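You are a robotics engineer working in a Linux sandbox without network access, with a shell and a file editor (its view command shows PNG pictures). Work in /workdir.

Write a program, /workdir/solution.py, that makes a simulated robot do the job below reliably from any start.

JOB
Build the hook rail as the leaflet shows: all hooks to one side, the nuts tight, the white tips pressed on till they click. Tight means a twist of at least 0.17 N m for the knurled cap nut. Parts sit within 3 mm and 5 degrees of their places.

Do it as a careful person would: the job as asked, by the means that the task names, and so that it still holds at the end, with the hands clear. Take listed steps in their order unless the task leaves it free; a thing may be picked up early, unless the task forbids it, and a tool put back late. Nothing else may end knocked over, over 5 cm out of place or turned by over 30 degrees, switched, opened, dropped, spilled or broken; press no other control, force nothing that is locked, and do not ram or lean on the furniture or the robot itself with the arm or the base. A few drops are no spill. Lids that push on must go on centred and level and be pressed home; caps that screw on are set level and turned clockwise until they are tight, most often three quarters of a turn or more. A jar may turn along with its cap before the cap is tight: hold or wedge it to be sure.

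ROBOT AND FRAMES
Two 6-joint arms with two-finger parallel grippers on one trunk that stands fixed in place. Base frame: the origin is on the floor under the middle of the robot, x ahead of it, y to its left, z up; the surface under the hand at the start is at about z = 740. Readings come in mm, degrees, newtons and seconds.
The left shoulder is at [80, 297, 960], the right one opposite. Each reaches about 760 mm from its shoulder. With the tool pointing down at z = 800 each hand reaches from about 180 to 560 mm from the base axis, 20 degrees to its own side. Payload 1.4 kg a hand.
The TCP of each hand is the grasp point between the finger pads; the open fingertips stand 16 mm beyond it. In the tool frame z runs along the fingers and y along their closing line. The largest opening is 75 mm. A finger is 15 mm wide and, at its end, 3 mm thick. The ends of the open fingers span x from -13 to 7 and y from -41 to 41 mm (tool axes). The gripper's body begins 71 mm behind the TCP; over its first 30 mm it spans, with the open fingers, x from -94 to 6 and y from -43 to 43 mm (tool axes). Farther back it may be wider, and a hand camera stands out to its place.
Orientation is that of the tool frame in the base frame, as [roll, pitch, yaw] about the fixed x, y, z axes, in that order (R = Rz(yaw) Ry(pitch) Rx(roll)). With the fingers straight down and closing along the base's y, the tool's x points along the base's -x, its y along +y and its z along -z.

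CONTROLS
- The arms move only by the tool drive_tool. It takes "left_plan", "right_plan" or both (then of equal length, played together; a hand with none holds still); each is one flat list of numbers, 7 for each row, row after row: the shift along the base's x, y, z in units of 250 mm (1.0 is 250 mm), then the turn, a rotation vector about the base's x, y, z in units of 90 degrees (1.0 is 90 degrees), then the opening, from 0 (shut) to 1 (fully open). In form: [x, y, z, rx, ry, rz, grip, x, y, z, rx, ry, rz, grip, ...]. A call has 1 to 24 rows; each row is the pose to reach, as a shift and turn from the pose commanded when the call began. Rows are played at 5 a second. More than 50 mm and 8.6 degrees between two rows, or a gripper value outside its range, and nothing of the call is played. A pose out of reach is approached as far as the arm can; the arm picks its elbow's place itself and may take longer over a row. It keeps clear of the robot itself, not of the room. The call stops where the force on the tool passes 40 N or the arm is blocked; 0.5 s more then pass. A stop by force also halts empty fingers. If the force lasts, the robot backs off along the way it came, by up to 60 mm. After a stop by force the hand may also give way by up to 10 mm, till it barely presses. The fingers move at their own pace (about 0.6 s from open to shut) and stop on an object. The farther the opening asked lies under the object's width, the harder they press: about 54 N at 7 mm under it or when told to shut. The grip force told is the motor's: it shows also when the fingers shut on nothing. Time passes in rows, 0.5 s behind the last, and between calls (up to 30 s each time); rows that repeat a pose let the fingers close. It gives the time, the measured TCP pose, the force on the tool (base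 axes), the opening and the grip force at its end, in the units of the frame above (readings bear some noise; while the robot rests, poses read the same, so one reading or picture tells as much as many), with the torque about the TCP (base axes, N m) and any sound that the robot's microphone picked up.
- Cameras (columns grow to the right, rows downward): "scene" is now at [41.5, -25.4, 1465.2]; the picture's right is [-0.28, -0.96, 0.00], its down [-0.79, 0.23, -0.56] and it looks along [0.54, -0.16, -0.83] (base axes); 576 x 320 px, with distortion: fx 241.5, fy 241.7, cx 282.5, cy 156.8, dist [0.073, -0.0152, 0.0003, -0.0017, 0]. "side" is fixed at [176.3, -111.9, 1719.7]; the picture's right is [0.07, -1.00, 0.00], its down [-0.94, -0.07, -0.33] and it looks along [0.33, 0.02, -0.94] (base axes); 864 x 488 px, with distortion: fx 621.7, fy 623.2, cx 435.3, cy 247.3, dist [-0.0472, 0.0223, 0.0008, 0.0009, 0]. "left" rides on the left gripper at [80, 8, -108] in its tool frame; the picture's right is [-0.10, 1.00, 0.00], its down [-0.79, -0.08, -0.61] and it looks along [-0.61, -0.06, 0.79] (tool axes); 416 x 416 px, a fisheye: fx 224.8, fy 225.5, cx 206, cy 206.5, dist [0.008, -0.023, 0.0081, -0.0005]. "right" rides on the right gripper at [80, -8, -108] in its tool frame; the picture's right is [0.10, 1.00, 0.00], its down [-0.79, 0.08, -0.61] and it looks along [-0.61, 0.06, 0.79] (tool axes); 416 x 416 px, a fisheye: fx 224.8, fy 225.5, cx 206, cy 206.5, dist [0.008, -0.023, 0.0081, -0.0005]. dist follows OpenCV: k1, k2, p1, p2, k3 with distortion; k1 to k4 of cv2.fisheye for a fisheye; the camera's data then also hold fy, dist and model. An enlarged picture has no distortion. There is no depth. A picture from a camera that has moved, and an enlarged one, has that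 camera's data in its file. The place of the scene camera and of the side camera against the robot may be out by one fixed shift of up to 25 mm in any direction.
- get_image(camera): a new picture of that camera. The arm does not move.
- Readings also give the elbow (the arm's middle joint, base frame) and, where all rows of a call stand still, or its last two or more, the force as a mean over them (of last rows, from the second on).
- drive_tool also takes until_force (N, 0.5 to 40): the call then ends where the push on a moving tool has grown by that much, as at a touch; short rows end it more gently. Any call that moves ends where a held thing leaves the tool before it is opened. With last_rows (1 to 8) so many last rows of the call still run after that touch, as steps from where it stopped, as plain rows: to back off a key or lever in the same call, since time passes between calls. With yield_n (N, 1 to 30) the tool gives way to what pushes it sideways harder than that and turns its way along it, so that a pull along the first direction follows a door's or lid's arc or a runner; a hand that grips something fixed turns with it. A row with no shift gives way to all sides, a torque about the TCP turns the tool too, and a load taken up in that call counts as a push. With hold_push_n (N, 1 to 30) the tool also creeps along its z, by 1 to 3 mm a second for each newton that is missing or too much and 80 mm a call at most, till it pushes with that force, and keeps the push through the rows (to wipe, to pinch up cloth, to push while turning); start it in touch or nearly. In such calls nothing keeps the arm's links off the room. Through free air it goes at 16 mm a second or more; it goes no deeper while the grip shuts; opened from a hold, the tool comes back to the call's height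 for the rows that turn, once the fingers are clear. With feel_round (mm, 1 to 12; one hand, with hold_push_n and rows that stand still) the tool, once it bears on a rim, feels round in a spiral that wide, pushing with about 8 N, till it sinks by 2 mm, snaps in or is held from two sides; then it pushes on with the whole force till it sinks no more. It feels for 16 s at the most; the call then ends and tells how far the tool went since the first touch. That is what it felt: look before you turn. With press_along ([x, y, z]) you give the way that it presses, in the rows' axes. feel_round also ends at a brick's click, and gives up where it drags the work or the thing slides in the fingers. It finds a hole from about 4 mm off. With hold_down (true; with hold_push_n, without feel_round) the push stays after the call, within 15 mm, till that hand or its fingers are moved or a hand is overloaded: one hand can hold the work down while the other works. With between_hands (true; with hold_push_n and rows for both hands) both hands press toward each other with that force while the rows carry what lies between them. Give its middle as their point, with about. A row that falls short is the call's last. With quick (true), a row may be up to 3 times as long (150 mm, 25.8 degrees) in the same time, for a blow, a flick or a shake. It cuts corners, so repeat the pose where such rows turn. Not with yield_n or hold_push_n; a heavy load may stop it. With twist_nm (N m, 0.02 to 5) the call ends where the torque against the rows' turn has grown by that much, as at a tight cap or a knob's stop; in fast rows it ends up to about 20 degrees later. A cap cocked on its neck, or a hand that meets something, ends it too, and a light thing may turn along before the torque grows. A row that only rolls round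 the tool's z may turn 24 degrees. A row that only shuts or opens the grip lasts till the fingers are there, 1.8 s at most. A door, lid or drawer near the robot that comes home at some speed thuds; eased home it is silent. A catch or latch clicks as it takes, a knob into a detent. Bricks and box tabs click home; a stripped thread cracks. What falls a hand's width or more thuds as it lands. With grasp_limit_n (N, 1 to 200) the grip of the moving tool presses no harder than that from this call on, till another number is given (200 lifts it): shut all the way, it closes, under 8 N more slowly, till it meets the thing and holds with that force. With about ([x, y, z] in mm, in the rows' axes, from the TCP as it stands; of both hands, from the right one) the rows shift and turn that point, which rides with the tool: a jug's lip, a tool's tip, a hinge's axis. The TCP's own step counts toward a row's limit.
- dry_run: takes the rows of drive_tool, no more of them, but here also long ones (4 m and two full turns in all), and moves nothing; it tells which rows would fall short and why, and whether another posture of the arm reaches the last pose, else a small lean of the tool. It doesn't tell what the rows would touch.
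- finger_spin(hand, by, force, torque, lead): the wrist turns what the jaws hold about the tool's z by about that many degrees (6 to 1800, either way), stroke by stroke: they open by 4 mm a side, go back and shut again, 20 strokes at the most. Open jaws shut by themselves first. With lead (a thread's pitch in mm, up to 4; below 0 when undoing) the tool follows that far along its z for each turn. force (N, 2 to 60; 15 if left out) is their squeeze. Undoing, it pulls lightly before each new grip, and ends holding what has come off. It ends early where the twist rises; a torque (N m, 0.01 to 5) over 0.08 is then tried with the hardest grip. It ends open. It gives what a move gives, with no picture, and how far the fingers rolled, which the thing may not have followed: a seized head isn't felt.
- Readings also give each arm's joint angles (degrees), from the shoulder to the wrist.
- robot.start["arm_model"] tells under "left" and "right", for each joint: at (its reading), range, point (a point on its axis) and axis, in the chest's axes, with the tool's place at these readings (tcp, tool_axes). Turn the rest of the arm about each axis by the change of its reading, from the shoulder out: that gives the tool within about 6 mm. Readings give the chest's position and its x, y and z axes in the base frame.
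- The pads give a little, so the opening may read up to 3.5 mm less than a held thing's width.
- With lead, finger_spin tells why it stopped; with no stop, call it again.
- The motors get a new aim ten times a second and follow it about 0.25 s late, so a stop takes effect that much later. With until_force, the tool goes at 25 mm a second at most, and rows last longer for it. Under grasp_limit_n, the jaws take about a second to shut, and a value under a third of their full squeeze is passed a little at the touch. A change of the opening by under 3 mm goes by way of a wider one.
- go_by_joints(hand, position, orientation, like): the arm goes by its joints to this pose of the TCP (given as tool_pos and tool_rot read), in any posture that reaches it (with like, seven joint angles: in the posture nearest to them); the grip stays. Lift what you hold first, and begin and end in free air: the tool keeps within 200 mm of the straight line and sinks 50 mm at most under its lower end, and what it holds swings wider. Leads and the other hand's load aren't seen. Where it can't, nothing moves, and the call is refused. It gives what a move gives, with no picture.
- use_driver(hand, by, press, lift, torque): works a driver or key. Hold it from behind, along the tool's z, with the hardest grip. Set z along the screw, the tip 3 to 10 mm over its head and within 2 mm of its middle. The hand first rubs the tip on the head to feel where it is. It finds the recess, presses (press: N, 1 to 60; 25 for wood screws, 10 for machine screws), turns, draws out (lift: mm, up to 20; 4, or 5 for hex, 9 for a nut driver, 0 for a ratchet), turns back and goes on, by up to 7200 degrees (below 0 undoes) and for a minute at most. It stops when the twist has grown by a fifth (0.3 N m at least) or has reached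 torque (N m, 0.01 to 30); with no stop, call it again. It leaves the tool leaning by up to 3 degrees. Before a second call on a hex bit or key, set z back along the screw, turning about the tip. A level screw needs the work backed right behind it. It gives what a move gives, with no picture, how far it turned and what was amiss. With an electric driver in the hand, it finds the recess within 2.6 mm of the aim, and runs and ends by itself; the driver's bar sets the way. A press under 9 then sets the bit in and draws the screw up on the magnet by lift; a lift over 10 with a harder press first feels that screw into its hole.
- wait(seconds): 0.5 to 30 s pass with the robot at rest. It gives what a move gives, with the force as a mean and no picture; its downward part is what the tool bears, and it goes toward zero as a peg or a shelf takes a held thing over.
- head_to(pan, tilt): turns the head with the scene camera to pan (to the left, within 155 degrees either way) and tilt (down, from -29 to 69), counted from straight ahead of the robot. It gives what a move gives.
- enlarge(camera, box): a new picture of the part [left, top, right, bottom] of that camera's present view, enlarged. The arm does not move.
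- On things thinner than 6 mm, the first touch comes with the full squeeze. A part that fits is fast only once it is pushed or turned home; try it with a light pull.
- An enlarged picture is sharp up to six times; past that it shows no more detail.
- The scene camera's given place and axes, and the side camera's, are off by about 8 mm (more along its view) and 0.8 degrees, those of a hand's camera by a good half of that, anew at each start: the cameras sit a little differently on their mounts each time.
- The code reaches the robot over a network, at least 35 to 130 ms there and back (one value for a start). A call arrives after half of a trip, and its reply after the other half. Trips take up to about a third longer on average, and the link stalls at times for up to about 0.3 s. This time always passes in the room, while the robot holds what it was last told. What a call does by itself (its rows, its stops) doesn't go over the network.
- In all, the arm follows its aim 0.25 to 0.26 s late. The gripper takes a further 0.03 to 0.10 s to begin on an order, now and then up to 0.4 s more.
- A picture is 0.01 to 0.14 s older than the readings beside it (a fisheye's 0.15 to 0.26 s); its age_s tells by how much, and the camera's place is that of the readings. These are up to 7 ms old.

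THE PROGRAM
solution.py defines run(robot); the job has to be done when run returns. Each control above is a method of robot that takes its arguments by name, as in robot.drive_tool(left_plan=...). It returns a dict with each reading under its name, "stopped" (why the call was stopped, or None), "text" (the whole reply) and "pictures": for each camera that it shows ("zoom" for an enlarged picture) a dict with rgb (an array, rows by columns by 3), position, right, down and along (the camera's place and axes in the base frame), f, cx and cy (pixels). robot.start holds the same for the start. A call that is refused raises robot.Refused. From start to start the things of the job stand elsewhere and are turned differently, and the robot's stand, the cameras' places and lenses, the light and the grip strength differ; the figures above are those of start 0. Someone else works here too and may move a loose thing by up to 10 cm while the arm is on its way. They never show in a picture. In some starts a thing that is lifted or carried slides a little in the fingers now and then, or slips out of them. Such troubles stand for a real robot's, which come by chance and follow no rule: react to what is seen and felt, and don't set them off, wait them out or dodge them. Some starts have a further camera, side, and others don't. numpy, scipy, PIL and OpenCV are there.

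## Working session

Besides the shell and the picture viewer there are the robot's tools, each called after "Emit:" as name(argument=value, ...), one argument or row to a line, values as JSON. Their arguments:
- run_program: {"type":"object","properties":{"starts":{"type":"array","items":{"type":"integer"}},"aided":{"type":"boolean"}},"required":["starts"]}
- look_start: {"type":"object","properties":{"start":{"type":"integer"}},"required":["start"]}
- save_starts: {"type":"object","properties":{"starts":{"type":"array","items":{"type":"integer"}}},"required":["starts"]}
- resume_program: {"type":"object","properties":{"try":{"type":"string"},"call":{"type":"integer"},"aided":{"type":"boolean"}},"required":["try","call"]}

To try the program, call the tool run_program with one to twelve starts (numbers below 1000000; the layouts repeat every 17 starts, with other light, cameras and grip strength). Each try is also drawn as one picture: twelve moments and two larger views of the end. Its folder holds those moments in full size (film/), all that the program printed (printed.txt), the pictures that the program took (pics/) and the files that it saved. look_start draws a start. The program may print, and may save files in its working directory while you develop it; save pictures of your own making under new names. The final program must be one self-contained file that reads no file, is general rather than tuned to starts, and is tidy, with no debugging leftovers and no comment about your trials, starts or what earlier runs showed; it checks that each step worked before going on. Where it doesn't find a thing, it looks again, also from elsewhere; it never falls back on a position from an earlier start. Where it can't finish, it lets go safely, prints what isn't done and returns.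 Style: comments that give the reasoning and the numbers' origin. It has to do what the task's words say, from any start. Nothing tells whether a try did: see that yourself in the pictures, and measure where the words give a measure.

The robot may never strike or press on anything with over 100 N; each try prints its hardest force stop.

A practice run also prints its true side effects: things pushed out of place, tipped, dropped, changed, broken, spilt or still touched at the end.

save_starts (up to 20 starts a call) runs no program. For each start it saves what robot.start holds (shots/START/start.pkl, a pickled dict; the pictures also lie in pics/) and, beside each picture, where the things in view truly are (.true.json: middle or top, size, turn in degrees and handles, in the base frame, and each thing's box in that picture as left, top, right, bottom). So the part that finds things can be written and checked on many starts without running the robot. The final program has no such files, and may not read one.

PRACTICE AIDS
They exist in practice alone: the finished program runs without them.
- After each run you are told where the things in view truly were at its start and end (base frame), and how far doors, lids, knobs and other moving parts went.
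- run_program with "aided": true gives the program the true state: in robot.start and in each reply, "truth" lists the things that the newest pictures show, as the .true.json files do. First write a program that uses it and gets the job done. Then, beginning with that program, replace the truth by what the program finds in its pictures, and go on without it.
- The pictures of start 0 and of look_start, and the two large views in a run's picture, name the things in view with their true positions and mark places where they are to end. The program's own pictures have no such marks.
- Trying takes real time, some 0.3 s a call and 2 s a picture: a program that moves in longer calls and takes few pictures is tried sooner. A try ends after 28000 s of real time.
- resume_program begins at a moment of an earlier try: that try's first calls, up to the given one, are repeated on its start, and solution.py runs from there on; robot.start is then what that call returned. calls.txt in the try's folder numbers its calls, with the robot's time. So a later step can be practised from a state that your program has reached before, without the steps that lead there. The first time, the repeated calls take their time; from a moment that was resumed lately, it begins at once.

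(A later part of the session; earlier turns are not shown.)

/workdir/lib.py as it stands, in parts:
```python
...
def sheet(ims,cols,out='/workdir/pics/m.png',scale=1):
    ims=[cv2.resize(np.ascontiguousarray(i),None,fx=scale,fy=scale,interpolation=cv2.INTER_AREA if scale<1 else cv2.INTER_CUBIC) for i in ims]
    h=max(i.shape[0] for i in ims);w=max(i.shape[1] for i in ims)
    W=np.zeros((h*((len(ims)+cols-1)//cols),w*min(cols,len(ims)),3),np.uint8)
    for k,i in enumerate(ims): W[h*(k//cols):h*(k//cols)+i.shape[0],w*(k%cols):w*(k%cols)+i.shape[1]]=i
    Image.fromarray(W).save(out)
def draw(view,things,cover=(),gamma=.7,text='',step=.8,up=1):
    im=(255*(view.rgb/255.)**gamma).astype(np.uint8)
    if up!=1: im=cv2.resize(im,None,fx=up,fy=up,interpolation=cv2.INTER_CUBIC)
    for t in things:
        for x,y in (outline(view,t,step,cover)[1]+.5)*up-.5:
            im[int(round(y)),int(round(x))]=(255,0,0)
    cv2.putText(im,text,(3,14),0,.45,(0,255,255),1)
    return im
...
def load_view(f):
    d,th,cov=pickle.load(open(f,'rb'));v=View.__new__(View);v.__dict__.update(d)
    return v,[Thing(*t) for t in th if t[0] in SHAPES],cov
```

```bash
cd /workdir && cat src/70_build.py dev/00_log.py dev/main.py dev/e6.py
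```

```text
# ---------------------------------------------------------------- building the rail

# The leaflet's steps after the plate, and how high over the table each part's foot ends up.
SEAT_HEIGHTS = dict(spacer=8.0, bar=24.0, hook=26.0, nut=42.0, tip=54.0)
# How far each slides down its stud or prong before it has to be turned or pressed, if at all.
SLIDES = dict(spacer=48.0, bar=32.0, hook=26.0, nut=6.5, tip=4.5)
# Where to try next if it doesn't slip on, along and across the line of sight. The chamfers
# catch from about 1.2 mm, and along that line the camera errs most.
PECKS = [(0, 0), (1.5, 0), (-1.5, 0), (0, 1.5), (0, -1.5), (3, 0), (-3, 0), (1.7, 1.7), (-1.7, -1.7), (1.7, -1.7), (-1.7, 1.7)]
FITTING_TILTS = [tilt for tilt in TILTS if abs(tilt) <= 30]
PITCH = 1.25             # of the M8 studs; from the thread's start a nut has 7.5 mm to go
NUT_TURN = 7.5 / PITCH * 360
SNUG, TIGHT = 0.20, 0.24     # N m; the job asks for 0.17, and the pads slip at about 0.3
TURNING_OPENING = 38.0
ATTEMPTS = 6


def seats(kind):
    """Where the parts of a kind belong, in the plate's frame. The prongs point to the robot."""
    lift = UP * SEAT_HEIGHTS[kind]
    if kind == "bar":
        return [Thing(kind, lift)]
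    return [Thing(kind, place + lift - PRONG * (kind == "tip"), turn(2, 180)) for place in STUD_PLACES]


class Job(Hands):

    # -- getting a part into the right hand

    def fetch(self, seat):
        """Take a part for this seat; one out of reach is brought nearer first. Gives the
        pose that it is to have on the rail."""
        target, kind, arm = [(0, self.on_plate(seat))], seat.kind, self.right
        for part in sorted((p for p in self.loose if p.kind == kind), key=lambda p: norm(p.pos - arm.base)):
            for _ in range(3):
                plan = self.transfer(arm, part, target, grips(kind, FITTING_TILTS))
                if plan:
                    grip, start, end = plan
                    log("== fetch", kind, grip.tilt, grip.turned, grip.roll, part.pos, end.yaw, arm.reply["time_s"])
                    self.park(self.left)
                    self.take(arm, grip, start, part)
                    return end
                plan = kind != "bar" and self.relay(part)
                if not plan:
                    break
                helper, grip, start, end = plan
                log("== relay", helper.side, kind, grip.hold, grip.tilt, grip.turned, part.pos, end.pos, arm.reply["time_s"])
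                self.park(self.left if helper is arm else arm)
                if not helper.sightings:
                    self.calibrate(helper)
                self.take(helper, grip, start, part)
                part = self.set_down(helper, end)
        raise Setback("no %s is in sight and in reach" % kind)

    def relay(self, part):
        """An arm, a grip and the part's poses before and after, to move it within the right hand's reach."""
        spots = self.free_spots(part, self.right)
        gentle = [tilt for tilt in TILTS if abs(tilt) <= 40]
        for arm, tilts in ((self.right, gentle), (self.left, TILTS), (self.right, TILTS[len(gentle):])):
            plan = self.transfer(arm, part, spots, grips(part.kind, tilts, prong=True))
            if plan:
                return arm, *plan
        return None

    # -- onto its stud or prong

    def find_pin(self, kind, top):
        """Where the right hand's camera sees the top of the stud or prong that is expected
        at `top`; for the bar, the middle between the studs' tops. Gives the rail's yaw too."""
        arm, spot, spread = self.right, UP * STUD_TOP, [2, 2, 1.5, 0.1, 0.1]
        cover = [arm.load.carried_by(*arm.pose)]
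        if kind == "bar":
            # The stud under the camera gives the place, and the plate's long edge the yaw.
            place = min(STUD_PLACES, key=lambda place: norm(self.plate.world(place) - arm.lens.pos))
            stud = self.look(arm, Thing("stud", top - spot + self.plate.axes @ place), 13, spread + [0], cover=cover)
            slab = Thing("plate", stud.pos - self.plate.axes @ place, self.plate.axes, SHAPES["plate"][:1])
            view = arm.close_view(stud.pos, 45)
            slab = best_fit(view, slab, 3, [2, 0, 0, 0, 0, 1.5], (-2, -1, 0, 1, 2), cover + self.fitted + [arm.fingers_in(view)])
            log("  slab", slab.pos - stud.pos + self.plate.axes @ place, slab.yaw - self.plate.yaw, slab.match)
            show(view, [slab], "slab", cover)
            found = self.plate.at(stud.pos - slab.axes @ place, slab.axes)
            found.match = stud.match
        elif kind in ("nut", "tip"):
            # Among so much chrome a short pin is easily mistaken, so its hook is found first.
            hook = min((part for part in self.fitted if part.kind == "hook"), key=lambda part: norm(part.pos - top))
            spot = UP * (STUD_TOP - SEAT_HEIGHTS["hook"]) if kind == "nut" else PRONG + UP * PRONG_TOP
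            pin = Lathe([(4, HUB_TOP), (4, spot[2] - 1.6), (2.9, spot[2])]) if kind == "nut" else hook.solids[1]
            solids = hook.solids + ([pin] if kind == "nut" else cap_nut(UP * HUB_TOP))
            view = arm.close_view(hook.skin if kind == "tip" else [top, top - 30 * UP], 17 if kind == "tip" else 26)
            cover.append(arm.fingers_in(view))
            whole = best_fit(view, Thing("hook", hook.pos, hook.axes, solids), 13, spread + [2], (-2, 0, 2), cover)
            found = best_fit(view, Thing("pin", whole.pos, whole.axes, [pin]), 1.5, [1, 1, 1, 0, 0, 0], cover=cover)
            log("  hook", whole.pos - hook.pos, whole.match, found.pos - whole.pos)
            show(view, [whole, found], "pin", cover)
        else:
            found = self.look(arm, Thing("stud", top - spot, self.plate.axes), 13, spread + [0], cover=cover)
        log("pin", found.world(spot) - top, found.match)
        if found.match < 0.3:
            raise Setback("the place for a %s is not in sight" % kind)
        self.track_plate(top, found.world(spot))
        return found.world(spot), found.yaw

    def track_plate(self, expected, seen):
        """The plate slides easily. Share a miss at one point out between a shift (3 mm are
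        likely) and a turn (1.5 degrees), allowing 1.5 mm for the sighting itself."""
        rates = np.c_[np.eye(2), np.radians(np.cross(UP, expected - self.plate.pos))[:2]]
        likely = np.diag([3.0, 3.0, 1.5]) ** 2
        change = likely @ rates.T @ np.linalg.solve(rates @ likely @ rates.T + 1.5 ** 2 * np.eye(2), (seen - expected)[:2])
        self.move_plate(self.plate.at(self.plate.pos + change * [1, 1, 0], turn(2, change[2]) @ self.plate.axes))

    def line_up(self, seat, place):
        """Find out how the load lies to its stud or prong. Gives the hand's pose at which
        the load's hole is right on the top of it."""
        arm, kind = self.right, seat.kind
        mouth = UP * 4 * (kind == "hook")          # a hook's lips hang 4 mm under its saddle
        top = self.plate.world(seat.pos * [1, 1, 0] + UP * (SEAT_HEIGHTS["hook"] + PRONG_TOP if kind == "tip" else STUD_TOP))
        meeting = lambda: holding(arm.load, place.at(top - mouth))
        pos, axes = meeting()
        across = unit(axes[:, 1] * [1, 1, 0])
        across *= np.sign(across @ (arm.base - pos))
        if kind in ROUND:
            # The pin has to show under the near side of the load.
            to_camera = pos + 18 * UP + axes @ arm.mount[0] - top
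            hidden = HOLDS[kind][0] / 2 + 7 - 18 * norm(to_camera[:2]) / to_camera[2]
            hover = pos + 18 * UP - max(hidden, 0) * unit(to_camera * [1, 1, 0]), axes
        else:
            # Bar and hook hide the stud, so they look from beside it.
            hover = pos + 18 * UP + across * (40 if kind == "bar" else 34), axes
        self.travel(arm, hover)
        arm.settle(*hover)
        seen = self.check_load(arm)
        top, yaw = self.find_pin(kind, top)
        if kind == "bar":
            place = place.at(place.pos, turn(2, yaw))
        else:
            if kind == "hook":
                place = self.on_plate(seat)
            # One picture leaves open how far away the load is. Resting its rim on the
            # top tells its height, and with that its place along the line of sight.
            pos, axes = meeting()
            arm.move(pos + across * (5.5 if kind == "tip" else 7) + 8 * UP, axes, step=15.0)
            if not arm.lower(16):
                raise Setback("a %s met nothing where its place was seen" % kind)
            rise = top[2] - arm.load.carried_by(*arm.pose).world(mouth)[2]
            log("touch", rise, arm.force)
            arm.load = raised(seen, rise).seen_from(*seen.view.tool)
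            arm.move(arm.goal[0] + 6 * UP)
        return meeting()

    def slip_on(self, kind, meeting):
        """Lower the load as far as it slides. Rubbing about for the hole would only drag
        the plate along, so after a miss the hand lifts and tries beside."""
        arm, (pos, axes) = self.right, meeting
        along, across = flat(heading(axes[:, 0]) + 180), unit(axes[:, 1] * [1, 1, 0])
        depth = lambda: pos[2] - arm.pose[0][2]
        # The bar has to meet four studs at once, and its ends may hang some mm low.
        rise, swings = (9, (0, 0.6, -0.6)) if kind == "bar" else (5, (0,))
        for swing, (ahead, aside) in itertools.product(swings, PECKS):
            over, axes = pos + ahead * along + aside * across + rise * UP, turn(2, swing) @ meeting[1]
            arm.settle(over, axes)
            arm.lower(rise + SLIDES[kind] + 6, 6)
            log("peck", ahead, aside, "depth", depth(), (arm.pose[0] - pos)[:2], arm.force)
            if arm.width < 3:
                raise Setback("a %s has slipped out of the hand" % kind)
            if depth() > min(5, SLIDES[kind] - 2.5):
                break
            arm.move(arm.goal[0] * [1, 1, 0] + UP * over[2])
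        else:
            raise Setback("a %s would not go on" % kind)
        # A hole that leans on its stud catches at the ledge under the thread, and a hook's
        # lips on the bar's edges. A shake frees it.
        rock = dict(hook=2.8, bar=0.4).get(kind, 0)
        for attempt in range(9):
            if depth() > SLIDES[kind] - 2.5:
                return
            here = arm.goal[0] + 2 * UP
            arm.play([(here + flat(120.0 * k + 90 * attempt) * 2.5 * 0.8 ** k, turn(2, 2 * (-0.7) ** k) @ axes) for k in range(7)]
                     + [(here + flat(100.0 * attempt) * 0.8 * (attempt > 0), turn(2, rock * (0, 1, -1)[attempt % 3]) @ axes)])
            arm.lower(SLIDES[kind] - depth() + 4, 9)
            log("shake", depth(), (arm.pose[0] - pos)[:2], arm.force)
        if depth() < SLIDES[kind] - 2.5:
            raise Setback("a %s sticks on its way down" % kind)

    # -- nuts and tips

    def spanner(self, nut):
        """The grip, and the first and last yaw, for long clockwise strokes round this nut.
        A far one needs a tilted hand; the roll joint allows 102 degrees to either side."""
        arm, best = self.right, (None, 0, 0)
        yaws = heading(nut.pos - arm.base) + np.linspace(102, -102, 25)
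        things = self.things()
        for grip in grips("nut", range(0, 45, 5)):
            poses = [grip.on(nut.at(nut.pos - 7.5 * UP, turn(2, yaw))) for yaw in yaws]
            first = None
            for yaw, pose in zip(yaws, poses):
                if arm.slack(pose[0] + 10 * UP, pose[1]) > 4 and arm.clearance([pose], TURNING_OPENING, things) > 2:
                    first = yaw if first is None else first
                    if first - yaw > best[1] - best[2] + 10 * (grip is not best[0]):
                        best = grip, first, yaw
                else:
                    first = None
            if best[1] - best[2] > 190:
                break
        return best

    def screw(self):
        """Turn the nut that the right hand has set on its stud until it is tight."""
        arm = self.right
        nut = arm.load.carried_by(*arm.goal)
        grip, first, last = self.spanner(nut)
        if first - last < 30:
            raise Setback("there is no room to turn a nut")
        log("spanner", grip.tilt, first - last)
        arm.load, tilt, turned, stops = None, arm.hold.tilt, 0.0, 0
        yaw = lambda: (first + last) / 2 + wrap(heading(arm.pose[1][:, 1]) - 90 - (first + last) / 2)
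        at = lambda yaw, sunk, tilt=grip.tilt: Grip("nut", tilt).on(nut.at(nut.pos - sunk * UP, turn(2, yaw)))
        sunk = lambda turned: min(turned, NUT_TURN) / 360 * PITCH
        while turned < NUT_TURN + 500:
            start = (first + last) / 2 + 10 if stops % 2 else first
            arm.grip(TURNING_OPENING)
            count = int(max(abs(start - yaw()) / 22, abs(grip.tilt - tilt) / 8)) + 2
            back = [at(y, sunk(turned), t) for y, t in np.linspace((yaw(), tilt), (start, grip.tilt), count)[1:]]
            if arm.play(back + back[-1:], quick=True):
                raise Setback("the hand was stopped beside a nut")
            arm.grip(0)
            tilt = grip.tilt
            if abs(arm.width + PAD_GIVE - grip.width) > 3.2:
                raise Setback("the fingers missed a nut")
            if stops % 2:
                # A slow pull with a fresh grip proves it. Leaning on it keeps the plate from turning too.
                why = arm.play([at(start - a, sunk(turned) + 2.5) for a in np.arange(0, 23, 2.0)], twist_nm=TIGHT)
            else:
                quick = turned + start - last < NUT_TURN - 250
                angles = np.linspace(0, start - last, int((start - last - 1) / (17 if quick else 8.5)) + 2)[1:]
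                why = arm.play([at(start - a, sunk(turned + a)) for a in angles], twist_nm=SNUG, quick=bool(quick))
            turned += start - yaw()
            log("stroke", round(turned), arm.width, arm.force, arm.moment[2], arm.pose[0][2] - at(0, sunk(turned))[0][2], why and why[14:60])
            if why and "torque" in why:
                stops += 1
                if stops >= 2 and turned > NUT_TURN - 400:
                    return
            elif stops % 2:
                stops += 1
            if stops > 6:
                break
        raise Setback("a nut does not get tight as it should")

    def press(self, meeting):
        """Push the tip home. It snaps at about 9 N, 12 mm down, and at 14 N the rail would
        begin to tip over its front edge; hence the small steps."""
        arm, snapped = self.right, False
        depth = lambda: meeting[0][2] - arm.pose[0][2]
        for _ in range(12):
            arm.move(arm.goal[0] - 1.5 * UP)
            snapped = snapped or "snap" in arm.reply["text"] or "click" in arm.reply["text"]
            log("press", depth(), arm.pose[0][2] - arm.goal[0][2], arm.force, snapped)
            if arm.force[2] > (8 if snapped else 15) or snapped and depth() > 12:
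                break
        if not snapped:
            raise Setback("a tip does not click")

    # -- the whole job

    def fit(self, seat):
        arm, kind = self.right, seat.kind
        place = self.fetch(seat)
        meeting = self.line_up(seat, place)
        self.slip_on(kind, meeting)
        opening = arm.hold.opening
        if kind == "nut":
            self.screw()
        elif kind == "tip":
            self.press(meeting)
            arm.move(arm.pose[0])
        self.release(arm, opening)
        self.fitted.append(self.on_plate(seat))

    def recover(self):
        """Get the hands free and clear, and look at the table anew."""
        for arm in (self.right, self.left):
            if arm.load and arm.width > 3:
                arm.move(arm.goal[0] * [1, 1, 0] + UP * max(arm.goal[0][2], TABLE + 100), step=6.0)
                part = arm.load.carried_by(*arm.pose)
                if part.kind == "bar":
                    spots = [(0, part.at(self.blocks[0].pos, self.blocks[0].axes))]
                else:
                    spots = self.free_spots(part, self.right)
                spot = self.best_place(arm, Grip(arm.hold.hold, arm.hold.tilt, arm.hold.turned), spots, None)[1]
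                self.set_down(arm, spot, look=False)
            elif arm.goal[0][2] < TABLE + 100:
                self.release(arm, max(arm.width + 14, arm.opening))
            arm.load = None
        self.survey()

    def build(self):
        self.survey()
        self.calibrate(self.right)
        for kind in SEAT_HEIGHTS:
            for seat in seats(kind):
                for attempt in range(ATTEMPTS):
                    try:
                        self.fit(seat)
                        break
                    except Setback as setback:
                        log("SETBACK", setback, self.right.reply["time_s"])
                        if attempt == ATTEMPTS - 1:
                            raise
                        self.recover()
            save_state(self, kind)
        self.park(self.right)


_log=[None,0,None]
def log(*a):
    if _log[0] is None: _log[0]=open('log.txt','w')
    f=lambda x: np.array2string(x,precision=1,suppress_small=True,max_line_width=300) if isinstance(x,np.ndarray) else '%.2f'%x if isinstance(x,float) else str(x)
    _log[0].write(' '.join(map(f,a))+'\n');_log[0].flush()
def show(view,things,name,cover=()):
    import pickle
    im=(255*(np.clip(view.rgb,0,255)/255.)**.7).astype(np.uint8)
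    for t in things:
        for x,y in outline(view,t,1.,cover)[1]: im[int(round(y)),int(round(x))]=(255,0,0)
    cv2.putText(im,'%d %s '%(_log[1],name)+' '.join('%.2f'%t.match for t in things),(3,14),0,.5,(0,255,255),1)
    cv2.imwrite('v%03d_%s.jpg'%(_log[1],name),im[...,::-1],[1,92])
    if name=='map': view=copy.copy(view);view.rgb=np.clip(view.rgb,0,255).astype(np.uint8)
    pickle.dump((dict(view.__dict__),[(t.kind,t.pos,t.axes) for t in things],[(t.kind,t.pos,t.axes,getattr(t,'opening',None)) for t in cover]),open('v%03d_%s.pkl'%(_log[1],name),'wb'))
    _log[1]+=1
def save_state(J,name):
    import pickle
    T=lambda t:(t.kind,t.pos,t.axes)
    d=dict(plate=T(J.plate),loose=[T(t) for t in J.loose],fitted=[T(t) for t in J.fitted],head_error=J.head_error,start=J.robot.start,
        arms={a.side:dict(errors=a.errors,mount=a.mount,aim=a.aim,opening=a.opening,sightings=a.sightings,read=a.read,width=a.width,reply={k:v for k,v in a.reply.items() if k!='pictures'}) for a in (J.right,J.left)},
        blocks=[(b.pos,b.axes,[s.corners for s in b.solids]) for b in J.blocks],leaflet=J.leaflet and (J.leaflet.pos,J.leaflet.axes,J.leaflet.solids[0].corners),map=(J.map.grey,dict(J.map.view.__dict__,rgb=J.map.view.rgb.astype(np.uint8))))
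    if hasattr(J,'last'):
        g=J.last[0];d['last']=((g.hold,g.tilt,g.turned,g.roll),T(J.last[1]),T(J.last[2]))
    pickle.dump(d,open(name+'.pkl','wb'));log('STATE',name,J.right.reply['time_s'],'call',J.robot.n,J.robot.T)
def load_state(robot,f):
    import pickle
    d=pickle.load(open(f,'rb'));robot=Timed(robot);robot.start=d['start'];J=Job(robot)
    J.plate=Thing(*d['plate']);J.loose=[Thing(*t) for t in d['loose']];J.fitted=[Thing(*t) for t in d['fitted']];J.head_error=d['head_error']
    for a in (J.right,J.left): a.__dict__.update(d['arms'][a.side])
    J.blocks=[Thing('rest',p,a,[Hull(c) for c in cs]) for p,a,cs in d.get('blocks',[])]
    J.leaflet=d['leaflet'] and Thing('leaflet',*d['leaflet'][:2],[Hull(d['leaflet'][2])])
    J.map=Survey.__new__(Survey);J.map.grey=d['map'][0];J.map.view=View.__new__(View);J.map.view.__dict__.update(d['map'][1])
    J.stand=J.map.stand()
    if 'last' in d: J.last=Grip(*d['last'][0]),Thing(*d['last'][1]),Thing(*d['last'][2])
    return J
class Timed:
    def __init__(s,r): s.__dict__.update(r=r,T={},n=0)
    def __setattr__(s,k,v): s.__dict__[k]=v
    def __getattr__(s,k):
        import time
        f=getattr(s.r,k)
        if k in ('start','Refused'): return f
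        def g(**a):
            t=time.time();r=f(**a);e=s.T.setdefault(k,[0,0]);e[0]+=1;e[1]+=round(time.time()-t,1);s.n+=1;return r
        return g

def run(robot):
    try:
        Job(Timed(robot)).build();log('DONE')
    except Exception:
        import traceback;log('FAILED',traceback.format_exc())

def run(robot):
    import traceback,pickle
    J=Job(Timed(robot));R=J.right
    rng=np.random.default_rng(int(abs(robot.start['right_tool_pos'][0])*10))
    try:
        J.survey();J.calibrate(R)
        # far hook
        part=max((p for p in J.loose if p.kind=='hook'),key=lambda p:norm(p.pos-R.base))
        try:
            plan=J.transfer(R,part,J.free_spots(part,R),grips('hook'))
            if plan:
                g,a,b=plan;log('== far',g.tilt,g.turned,part.pos)
                J.take(R,g,a,part);J.set_down(R,b)
        except Setback as s:
            log('SETBACK',s);R.load=None;J.release(R,40)
        n=0
        for kind in ['hook','nut','tip','spacer']*3:
            c=sorted((p for p in J.loose if p.kind==kind and not hasattr(p,'done')),key=lambda p:norm(p.pos-R.base))
            if not c or n>=9: continue
            part=c[0];part.done=1
            spots=[(c,s) for c,s in J.free_spots(part,R) if s.pos[0]>290]
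            plan=spots and J.transfer(R,part,spots,grips(kind,(0,5,10,15,20)))
            if not plan: continue
            g,a,b=plan;n+=1
            try:
                J.take(R,g,a,part)
                h=rng.uniform(45,90)
                pose=drawn_back(holding(R.load,b),h);J.travel(R,pose)
                for t in ((48,-48) if rng.random()<.5 else (-48,48)):
                    ax=pose[1]@turn(1,t-g.tilt*(t>0))
                    if R.slack(pose[0],ax)>2 and R.clearance([(pose[0],ax)],40,J.things())>8: break
                else: ax=pose[1]
                R.move(pose[0],ax)
                R.play([(pose[0],ax)],opening=45)
                log('== drop',kind,b.pos,h,t,[(t['name'],t.get('middle')) for t in R.reply.get('truth',[]) if norm(np.array(t.get('middle',[0,0,0]))-b.pos)<70] if 0 else '')
                R.load=None;b.done=1;J.loose.append(b)
                R.move(pose[0]+10*UP,pose[1])
            except Setback as s:
                log('SETBACK',s);R.load=None;J.release(R,40)
        old=[p.pos for p in J.loose if not hasattr(p,'done')]
        J.survey()
        for part in J.loose:
            if part.kind=='bar' or min(norm(part.pos-o) for o in old)<5 and rng.random()<.6: continue
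            mid=part.skin.mean(0)*[1,1,0]+TABLE*UP
            for tilt in TILTS:
                pos,axes=drawn_back(Grip('spacer',tilt).on(Thing('spacer',mid,turn(2,heading(mid-R.base)))),60)
                sides=[(pos+mm*axes[:,1],axes) for mm in (25,-25)]
                if min(R.slack(*s) for s in sides)>3 and R.clearance(sides,75,J.things())>5: break
            else: continue
            J.travel(R,sides[0],opening=75)
            for s in sides:
                R.settle(*s);v=R.close_view(mid+10*UP,55);show(v,[Thing('spacer',mid)],'id',[R.fingers_in(v)])
            log('id',_log[1]-2,part.kind,mid,tilt)
        save_state(J,'end');log('DONE')
    except Exception:
        log('FAILED',traceback.format_exc())
```

```bash
cd /workdir && cat lib.py ld.py mont.py sub.py stats.py tplan.py; ls runs | tail -30; ls runs/023_start19 | head -60
```

```text
import glob,pickle,json,sys
for f in sorted(glob.glob('/workdir/src/*.py')): exec(compile(open(f).read(),f,'exec'))
from PIL import Image
class Fake:
    def __init__(s,start): s.start=start
def load_pic(png):
    d=json.load(open(png[:-4]+'.json'));d['rgb']=np.array(Image.open(png).convert('RGB'));return d
def sheet(ims,cols,out='/workdir/pics/m.png',scale=1):
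    ims=[cv2.resize(np.ascontiguousarray(i),None,fx=scale,fy=scale,interpolation=cv2.INTER_AREA if scale<1 else cv2.INTER_CUBIC) for i in ims]
    h=max(i.shape[0] for i in ims);w=max(i.shape[1] for i in ims)
    W=np.zeros((h*((len(ims)+cols-1)//cols),w*min(cols,len(ims)),3),np.uint8)
    for k,i in enumerate(ims): W[h*(k//cols):h*(k//cols)+i.shape[0],w*(k%cols):w*(k%cols)+i.shape[1]]=i
    Image.fromarray(W).save(out)
def draw(view,things,cover=(),gamma=.7,text='',step=.8,up=1):
    im=(255*(view.rgb/255.)**gamma).astype(np.uint8)
    if up!=1: im=cv2.resize(im,None,fx=up,fy=up,interpolation=cv2.INTER_CUBIC)
    for t in things:
        for x,y in (outline(view,t,step,cover)[1]+.5)*up-.5:
            im[int(round(y)),int(round(x))]=(255,0,0)
    cv2.putText(im,text,(3,14),0,.45,(0,255,255),1)
    return im
np.set_printoptions(linewidth=200,suppress=True)
def tune(D,shape,p0,steps,rounds=3):
    """D: [views, thing, spread, cover]; joint Gauss-Newton by coordinate probing"""
    p=np.array(p0,float);steps=np.array(steps,float)
    def ev(p,keep=False):
        S=shape(p);c=0
        for e in D:
            r=refine(e[0],Thing(e[1].kind,e[1].pos,e[1].axes,S),e[2],cover=e[3]);c+=getattr(r,'soft',0)
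            if keep: e[1]=r
        return c/len(D)
    for k in range(rounds):
        ev(p,True);c0=ev(p)
        for i in range(len(p)):
            for sg in (1,-1):
                moved=False
                while True:
                    q=p.copy();q[i]+=sg*steps[i];c=ev(q)
                    if c<=c0: break
                    p,c0,moved=q,c,True
                if moved: break
        print(k,p.round(2),round(c0,4),flush=True);steps*=.55
    ev(p,True)
    return p
def log(*a): pass
def show(*a,**k): pass
def load_view(f):
    d,th,cov=pickle.load(open(f,'rb'));v=View.__new__(View);v.__dict__.update(d)
    return v,[Thing(*t) for t in th if t[0] in SHAPES],cov
from lib import *
exec(open('dev/00_log.py').read().replace('def log(','def _log_(').replace('def show(','def _show_('))
def state(run,name):
    d=pickle.load(open(f'/workdir/runs/{run}/{name}.pkl','rb'))
    return load_state(Fake(d['start']),f'/workdir/runs/{run}/{name}.pkl')
import sys
from PIL import Image, ImageDraw
def mont(files,out,cols=3,scale=1.0):
    ims=[Image.open(f).convert('RGB') for f in files]
    ims=[i.resize((int(i.width*scale),int(i.height*scale)),Image.LANCZOS) for i in ims]
    w=max(i.width for i in ims);h=max(i.height for i in ims)
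    W=Image.new('RGB',(w*min(cols,len(ims)),h*((len(ims)+cols-1)//cols)))
    for k,(i,f) in enumerate(zip(ims,files)):
        ImageDraw.Draw(i).text((2,2),f.split('/')[-1][:-4],fill=(255,255,0))
        W.paste(i,(w*(k%cols),h*(k//cols)))
    W.save(out)
if __name__=='__main__':
    mont(sys.argv[3:],'/workdir/pics/m.png',int(sys.argv[1]),float(sys.argv[2]))
def sub(f,a,b):
    f='/workdir/'+f;s=open(f).read();assert s.count(a)==1,(f,a,s.count(a));open(f,'w').write(s.replace(a,b))
import sys,re,glob,collections
S=collections.defaultdict(list)
for d in sys.argv[1:]:
  for f in sorted(glob.glob('/workdir/runs/%s_*/log.txt'%d)):
    kind=None
    for l in open(f):
        w=l.split()
        if l.startswith('== fetch'): kind=w[2];cur=dict(p=0,s=0,t=None,d=None,tilt=w[3]);S[kind].append(cur)
        elif l.startswith('peck'): cur['p']+=1;cur['d']=float(w[4]);cur['at']=(w[1],w[2])
        elif l.startswith('shake'): cur['s']+=1;cur['d']=float(w[1])
        elif l.startswith('touch'): cur['t']=float(w[1])
for k,v in S.items():
    v=[c for c in v if c['p']]
    print(k,len(v),'pecks',dict(sorted(collections.Counter(c['p'] for c in v).items())),'shakes',dict(sorted(collections.Counter(c['s'] for c in v).items())))
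    print('   depth',' '.join('%.0f'%c['d'] for c in v));print('   touch',' '.join('%.1f'%c['t'] for c in v if c['t'] is not None))
    print('   late',[(c['tilt'],)+c['at'] for c in v if c['p']>1])
from lib import *
import time
def world(s):
    d=pickle.load(open(f'runs/007_start{s}/data.pkl','rb'));w=pickle.load(open('/tmp/worlds.pkl','rb'))[s]
    P=Job(Fake(d['start']));R,L=P.right,P.left
    R.errors[6:9]=L.errors[6:9]=w['off']
    P.map=Survey([View(t) for t in d['tiles']])
    T=[Thing(*t) for t in w['things']];P.plate=T[-2];bar=T[-1];P.loose=T[:-2]+[bar];P.leaflet=Thing('leaflet',*w['leaf'][:2],[Hull(np.unique(w['leaf'][2],axis=0))])
    P.stand=P.map.stand()
    return P
def go(s):
    P=world(s);R,L=P.right,P.left
    t0=time.time();print('start',s,end=' ')
    for kind in ('spacer','bar','hook','nut','tip'):
        out=[]
        for seat in seats(kind):
            tg=P.on_plate(seat)
            c=sorted([p for p in P.loose if p.kind==kind],key=lambda p:norm(p.pos-R.base))
            if not c: continue
            part=c[0];txt=''
            for n in range(3):
                r=P.transfer(R,part,[(0,tg)],grips(kind,FITTING_TILTS))
                if r: txt+='F%d'%r[0].tilt+('(%d,%d)'%(r[0].turned,r[0].roll) if kind=='bar' else '');break
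                if kind=='bar': txt+='NONE';break
                r=P.relay(part) if hasattr(P,'relay') else None
                if not r: txt+='NONE'+str(part.pos.round());break
                A,g,_,end=r
                txt+='%s%s%d>'%(A.side[0],'p'*(g.hold=='prong'),g.tilt);P.loose.remove(part);part=end;P.loose.append(part)
            if kind=='nut' and hasattr(P,'spanner'):
                g,a,b=P.spanner(tg.at(tg.pos+7*UP));txt+='[%d:%d]'%(g.tilt,a-b)
            P.loose.remove(part);P.fitted.append(tg);out.append(txt)
        print('|',kind,*out,end=' ')
    print(round(time.time()-t0),flush=True)
if __name__=='__main__':
    for s in map(int,sys.argv[1:]): go(s)
012_start3
012_start6
012_start8
013_start1
013_start3
014_start3
015_start1
016_start1
017_start1
018_start1
019_start1
020_start1
021_start1
022_start17
022_start18
022_start19
022_start20
022_start21
022_start22
022_start23
022_start24
022_start25
022_start26
022_start27
022_start28
023_start19
023_start20
023_start22
023_start23
023_start28
calls.txt
end.pkl
film
film.png
log.txt
pics
printed.txt
solution.py
v000_map.jpg
v000_map.pkl
v001_fingers.jpg
v001_fingers.pkl
v002_fingers.jpg
v002_fingers.pkl
v003_plate.jpg
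v003_plate.pkl
v004_stud.jpg
v004_stud.pkl
v005_stud.jpg
v005_stud.pkl
v006_stud.jpg
v006_stud.pkl
v007_stud.jpg
v007_stud.pkl
v008_stud.jpg
v008_stud.pkl
v009_stud.jpg
v009_stud.pkl
v010_stud.jpg
v010_stud.pkl
v011_stud.jpg
v011_stud.pkl
v012_stud.jpg
v012_stud.pkl
v013_stud.jpg
v013_stud.pkl
v014_stud.jpg
v014_stud.pkl
v015_stud.jpg
v015_stud.pkl
v016_stud.jpg
v016_stud.pkl
v017_stud.jpg
v017_stud.pkl
v018_stud.jpg
v018_stud.pkl
v019_stud.jpg
v019_stud.pkl
v020_stud.jpg
v020_stud.pkl
v021_stud.jpg
v021_stud.pkl
v022_stud.jpg
v022_stud.pkl
v023_hook.jpg
v023_hook.pkl
v024_hook.jpg
v024_hook.pkl
v025_hook.jpg
v025_hook.pkl
```

```bash
cd /workdir && for s in 19 20 22 23 28; do echo "=== $s"; grep -v "settle\|^look\|^table\|^fingers" runs/023_start$s/log.txt | cut -c1-220 | grep -v "^shut\|^held" ; done; cat runs/023_start19/printed.txt | head -50
```

```text
=== 19
survey 8.10 bar 569 -112, hook 604 -441, hook 477 -370, hook 341 -449, hook 278 -244, nut 671 76, nut 379 -30, nut 350 -189, nut 284 23, spacer 628 261, spacer 445 223, spacer 426 172, spacer 406 119, tip 404 -123, tip 3
cal [-0.1 -0.4  1.2 -0.3 -0.9 -1.4 -3.6 -6.1  3.4 -0.4 -0.6 -0.6  0.1  1.   0. ] [ 476.2 -142.4  739.4] [0.5 0.4 0.5 1.3 1.3 0.5 0.8 0.9 0.2 0.9 2.4 3.2 3.7 3.6 1.1 2.9 2.2 1.2 1.9 0.4 1.9] [ 2.   0.5 -0.6 -1.8]
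== far 25 180 [ 604.4 -441.1  740. ]
set down True [ 1.  -0.2  1.4]
== drop nut [ 300. -120.  740.] 79.88 48 
== drop tip [ 360. -180.  740.] 78.04 -48 
== drop spacer [360.  60. 740.] 68.66 -48 
== drop hook [ 340. -440.  740.] 67.80 -48 
== drop nut [300.   0. 740.] 82.28 -48 
== drop tip [ 380. -520.  740.] 65.20 -48 
== drop hook [ 380. -320.  740.] 71.56 -48 
== drop nut [ 400. -240.  740.] 76.64 -48 
SETBACK the fingers met something beside a tip
follow [-1.8 -1.   0.6] 0.45 0.47
survey 340.30 bar 569 -112, hook 477 -370, hook 439 -329, hook 379 -95, hook 339 -440, hook 278 -244, nut 662 74, nut 409 -262, spacer 628 261, spacer 445 223, spacer 426 172, spacer 368 71, tip 404 -123, tip 377 -514, t
id 54 hook [ 429.1 -332.7  740. ] 0
id 56 spacer [444.8 222.6 740. ] 40
id 58 spacer [425.7 171.7 740. ] 30
id 60 nut [ 409.4 -261.8  740. ] 0
id 62 tip [ 403.9 -123.1  740. ] 0
id 64 hook [388.4 -98.1 740. ] 0
id 66 tip [ 377.2 -513.6  740. ] 0
id 68 spacer [367.6  71.5 740. ] 5
id 70 hook [ 329.  -439.3  740. ] 0
id 72 hook [ 288.2 -244.6  740. ] 0
id 74 tip [ 248.3 -142.7  740. ] -10
STATE end 465.10 call 271 {'drive_tool': [174, 331.5000000000002], 'head_to': [2, 1.9], 'get_image': [3, 3.0999999999999996], 'enlarge': [92, 79.5]}
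DONE
=== 20
survey 9.20 bar 557 -90, hook 623 -346, hook 609 -481, hook 395 -564, hook 298 -340, nut 689 101, nut 584 145, nut 444 115, nut 335 71, spacer 626 39, spacer 410 178, spacer 374 132, spacer 369 -31, tip 621 -136, tip 365
cal [ 0.   0.3  1.1  1.5 -2.1  2.6 44.7 15.2  3.6  0.1 -0.5 -0.3 -0.   0.6  0.2] [ 457.7 -142.5  738.8] [1.3 0.6 3.2 0.9 0.5 3.8 1.6 1.7 0.8 0.6 2.8 1.3 2.7 3.3 1.7 0.9 1.1 1.2 0.6 1.1 0.4 0.7] [ 0.2 -0.2  1.6 -1.4]
== far 20 180 [ 609.5 -480.7  740. ]
set down True [-1.  -1.5 -0.5]
SETBACK a hook does not lie in the hand as it should
== drop nut [ 340. -180.  740.] 65.00 -48 
== drop tip [ 320. -100.  740.] 79.32 48 
== drop spacer [340. -20. 740.] 82.31 -48 
SETBACK a hook is not where it was
== drop nut [ 360. -260.  740.] 56.43 48 
== drop tip [320.  60. 740.] 63.76 -48 
== drop spacer [ 320. -440.  740.] 55.02 -48 
SETBACK a hook does not lie in the hand as it should
follow [7.1 2.6 1.2] 0.23 0.63
survey 321.70 bar 557 -90, hook 623 -346, hook 390 -567, hook 375 -407, hook 276 -466, nut 689 101, nut 584 145, nut 365 -259, nut 347 -179, spacer 626 39, spacer 410 178, spacer 344 -24, spacer 327 -440, tip 621 -136, t
id 54 nut [584.  144.7 740. ] 40
id 56 hook [ 397.  -560.4  740. ] 0
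id 58 hook [ 365.3 -408.   740. ] 0
id 60 nut [ 364.7 -259.4  740. ] 0
id 62 nut [ 346.6 -179.3  740. ] 0
id 64 spacer [344.2 -24.1 740. ] 0
id 66 tip [333.8   9.1 740. ] 0
id 68 tip [332.  128.4 740. ] 5
id 70 spacer [ 327.1 -440.4  740. ] 0
id 72 tip [325.6 -98.6 740. ] 0
id 74 hook [ 284.1 -471.9  740. ] 0
STATE end 450.20 call 265 {'drive_tool': [168, 314.9000000000001], 'head_to': [2, 2.4], 'get_image': [3, 3.7], 'enlarge': [92, 84.60000000000002]}
DONE
=== 22
survey 8.10 bar 590 -177, hook 689 -518, hook 468 -462, hook 420 -536, hook 346 -253, nut 457 170, nut 358 -10, nut 311 -85, nut 299 178, spacer 480 77, spacer 405 -73, spacer 365 82, spacer 297 42, tip 647 116, tip 585 
cal [-0.1 -0.   1.2 -1.5  2.   1.6 16.4 -2.   4.4 -0.5 -0.6 -0.2 -0.2  1.  -0.2] [ 476.8 -176.3  739.4] [0.1 0.5 1.3 1.2 0.8 1.9 1.6 0.4 0.9 1.3 2.8 1.  2.1 2.  0.5 2.  1.8 1.  2.9 1.2 0.3] [ 2.2  1.2 -1.6 -1.7]
== far 44 30 [ 689.  -517.9  740. ]
set down True [0.6 0.  1.8]
== drop hook [ 360. -180.  740.] 76.15 48 
== drop nut [320. -80. 740.] 65.31 -48 
== drop tip [ 360. -360.  740.] 63.29 -48 
== drop spacer [ 360. -280.  740.] 84.94 48 
== drop hook [ 360. -440.  740.] 83.89 48 
== drop nut [380. -20. 740.] 47.81 -48 
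== drop tip [ 320. -520.  740.] 50.09 -48 
SETBACK a spacer is not where it was
== drop hook [ 400. -560.  740.] 60.75 48 
follow [2.6 0.3 0.6] -0.15 0.55
survey 344.70 bar 590 -177, hook 462 -587, hook 384 -176, nut 457 170, nut 369 -41, nut 319 -78, nut 299 178, spacer 480 77, spacer 379 -281, spacer 365 82, spacer 284 -50, tip 647 116, tip 584 53, tip 362 -361, tip 319 
id 53 hook [ 454.9 -580.1  740. ] 0
id 55 hook [ 385.3 -185.8  740. ] 0
id 57 spacer [ 379.4 -281.1  740. ] 0
id 59 nut [368.5 -40.8 740. ] 0
id 61 spacer [365.   82.3 740. ] 5
id 63 tip [ 362.5 -361.1  740. ] 0
id 65 nut [319.3 -78.3 740. ] 0
id 67 tip [ 319.4 -525.   740. ] 0
id 69 nut [299.2 178.4 740. ] 15
id 71 spacer [283.9 -49.8 740. ] 0
STATE end 456.20 call 265 {'drive_tool': [171, 307.4000000000001], 'head_to': [2, 2.7], 'get_image': [3, 2.9000000000000004], 'enlarge': [89, 80.60000000000004]}
DONE
=== 23
survey 10.40 bar 486 -132, hook 554 -294, hook 451 -434, hook 290 -377, hook 259 -502, nut 544 104, nut 348 66, nut 291 -192, nut 245 -73, spacer 556 -132, spacer 463 124, spacer 346 188, spacer 242 -122, tip 544 -229, t
cal [ 0.1  0.4 -0.  -1.7 -0.5  0.3  3.9 -5.5  2.9 -0.3 -0.7 -0.2 -0.3  0.8  0.2] [ 383.1 -157.8  739.7] [0.3 0.7 0.8 1.3 1.  0.8 0.2 0.6 1.7 1.7 2.3 2.3 3.2 1.  1.  1.4 2.  0.9 1.8 0.8 1.7] [ 1.1 -0.4 -0.7]
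== far 0 180 [ 554.3 -293.9  740. ]
SETBACK a hook has slipped out of the hand
== drop hook [ 360. -400.  740.] 77.94 -48 
== drop nut [ 380. -540.  740.] 50.68 -48 
== drop tip [ 300. -320.  740.] 71.17 -48 
== drop spacer [ 300. -100.  740.] 61.61 -48 
SETBACK a hook has slipped out of the hand
== drop nut [ 300. -500.  740.] 59.66 -48 
== drop tip [ 300. -240.  740.] 64.33 -48 
== drop spacer [ 500. -360.  740.] 73.94 -48 
== drop hook [ 460. -440.  740.] 74.25 -48 
follow [ 0.6 -1.1  0.3] 0.53 0.65
survey 340.30 bar 486 -132, hook 557 -289, hook 523 -468, hook 436 -401, hook 215 -516, nut 544 104, nut 392 -533, nut 348 66, nut 302 -507, spacer 521 -365, spacer 463 125, spacer 346 189, spacer 312 -88, tip 544 -229, 
id 52 hook [ 554.5 -298.5  740. ] 5
id 54 hook [ 513.5 -463.7  740. ] 5
id 56 spacer [ 521.1 -365.4  740. ] 0
id 58 spacer [463.  124.5 740. ] 25
id 60 hook [ 427.  -396.4  740. ] 0
id 62 tip [406.2  93.9 740. ] 15
id 64 nut [ 391.9 -533.4  740. ] 0
id 66 nut [347.7  66.  740. ] 0
id 68 spacer [346.3 188.5 740. ] 25
id 70 tip [ 346.3 -181.3  740. ] 0
id 72 spacer [311.6 -88.  740. ] 0
id 74 nut [ 302.  -506.5  740. ] 0
id 76 tip [ 302.2 -324.5  740. ] 0
id 78 hook [ 224.8 -517.1  740. ] 0
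STATE end 497.20 call 284 {'drive_tool': [183, 361.0999999999998], 'head_to': [2, 2.2], 'get_image': [3, 3.2], 'enlarge': [96, 84.80000000000004]}
DONE
=== 28
survey 8.30 bar 599 -348, hook 699 -616, hook 427 -593, hook 331 -455, hook 349 -376, nut 500 135, nut 359 135, nut 344 -217, nut 332 -74, spacer 598 -80, spacer 590 -9, spacer 500 38, spacer 331 16, tip 616 -562, tip 50
cal [  0.1  -0.4   0.2  -4.    0.8   0.1 -10.4  -4.    1.2   0.2  -1.5   0.2  -0.1   1.   -0.2] [ 479.3 -207.5  739. ] [0.6 0.7 0.8 0.4 0.9 1.1 0.5 1.4 0.4 2.5 3.2 2.6 1.6 3.3 1.1 2.3 2.1 0.6 3.4 0.8] [ 4.2 -0.2 -2.3 -1.
== drop hook [ 380. -300.  740.] 49.42 -48 
== drop nut [ 360. -220.  740.] 54.31 -48 
== drop tip [ 300. -160.  740.] 81.02 48 
== drop spacer [300.   0. 740.] 62.70 -48 
== drop hook [ 300. -540.  740.] 70.53 48 
== drop nut [320. -80. 740.] 74.73 48 
SETBACK a tip is not where it was
== drop hook [ 420. -460.  740.] 52.80 -48 
== drop nut [300.  80. 740.] 46.51 -48 
follow [-1.7 -0.1  1. ] 0.49 0.58
survey 313.90 bar 599 -348, hook 699 -616, hook 479 -472, hook 400 -305, hook 355 -532, nut 500 135, nut 355 -224, nut 319 -80, nut 292 73, spacer 598 -80, spacer 590 -9, spacer 500 38, spacer 301 14, tip 616 -562, tip 5
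id 49 tip [ 616.2 -561.7  740. ] 35
id 51 spacer [590.3  -8.6 740. ] 35
id 53 spacer [500.   37.8 740. ] 20
id 55 hook [ 471.2 -478.1  740. ] 0
id 57 hook [ 406.6 -297.4  740. ] 0
id 59 tip [387.2 -52.6 740. ] 0
id 61 hook [ 347.7 -538.6  740. ] 0
id 63 nut [ 354.6 -224.2  740. ] 0
id 65 nut [319.5 -80.  740. ] 0
id 67 spacer [300.9  13.8 740. ] 0
id 69 tip [ 298.  -162.5  740. ] 0
id 71 nut [292.4  72.8 740. ] 0
STATE end 444.60 call 259 {'drive_tool': [165, 306.50000000000006], 'head_to': [2, 2.0], 'get_image': [3, 3.3], 'enlarge': [89, 79.40000000000005]}
DONE
```

```bash
cd /workdir && cat > /tmp/a.py <<'E'
from lib import *
ims=[]
for s in (19,20,22,23,28):
    fs=sorted(glob.glob(f'runs/023_start{s}/v*_id.pkl'))[::2]
    for fn in fs:
        v,_,_=load_view(fn)
        ims.append(draw(v,[],text='%d %s'%(s,fn.split('/')[-1][1:4]))[:,:])
print(len(ims))
sheet(ims[:30],6,'pics/m.png',.6);sheet(ims[30:],6,'pics/m2.png',.6)
E
python3 /tmp/a.py 2>&1 || (cp /tmp/a.py a.py && python3 a.py)
```

```text
58
```

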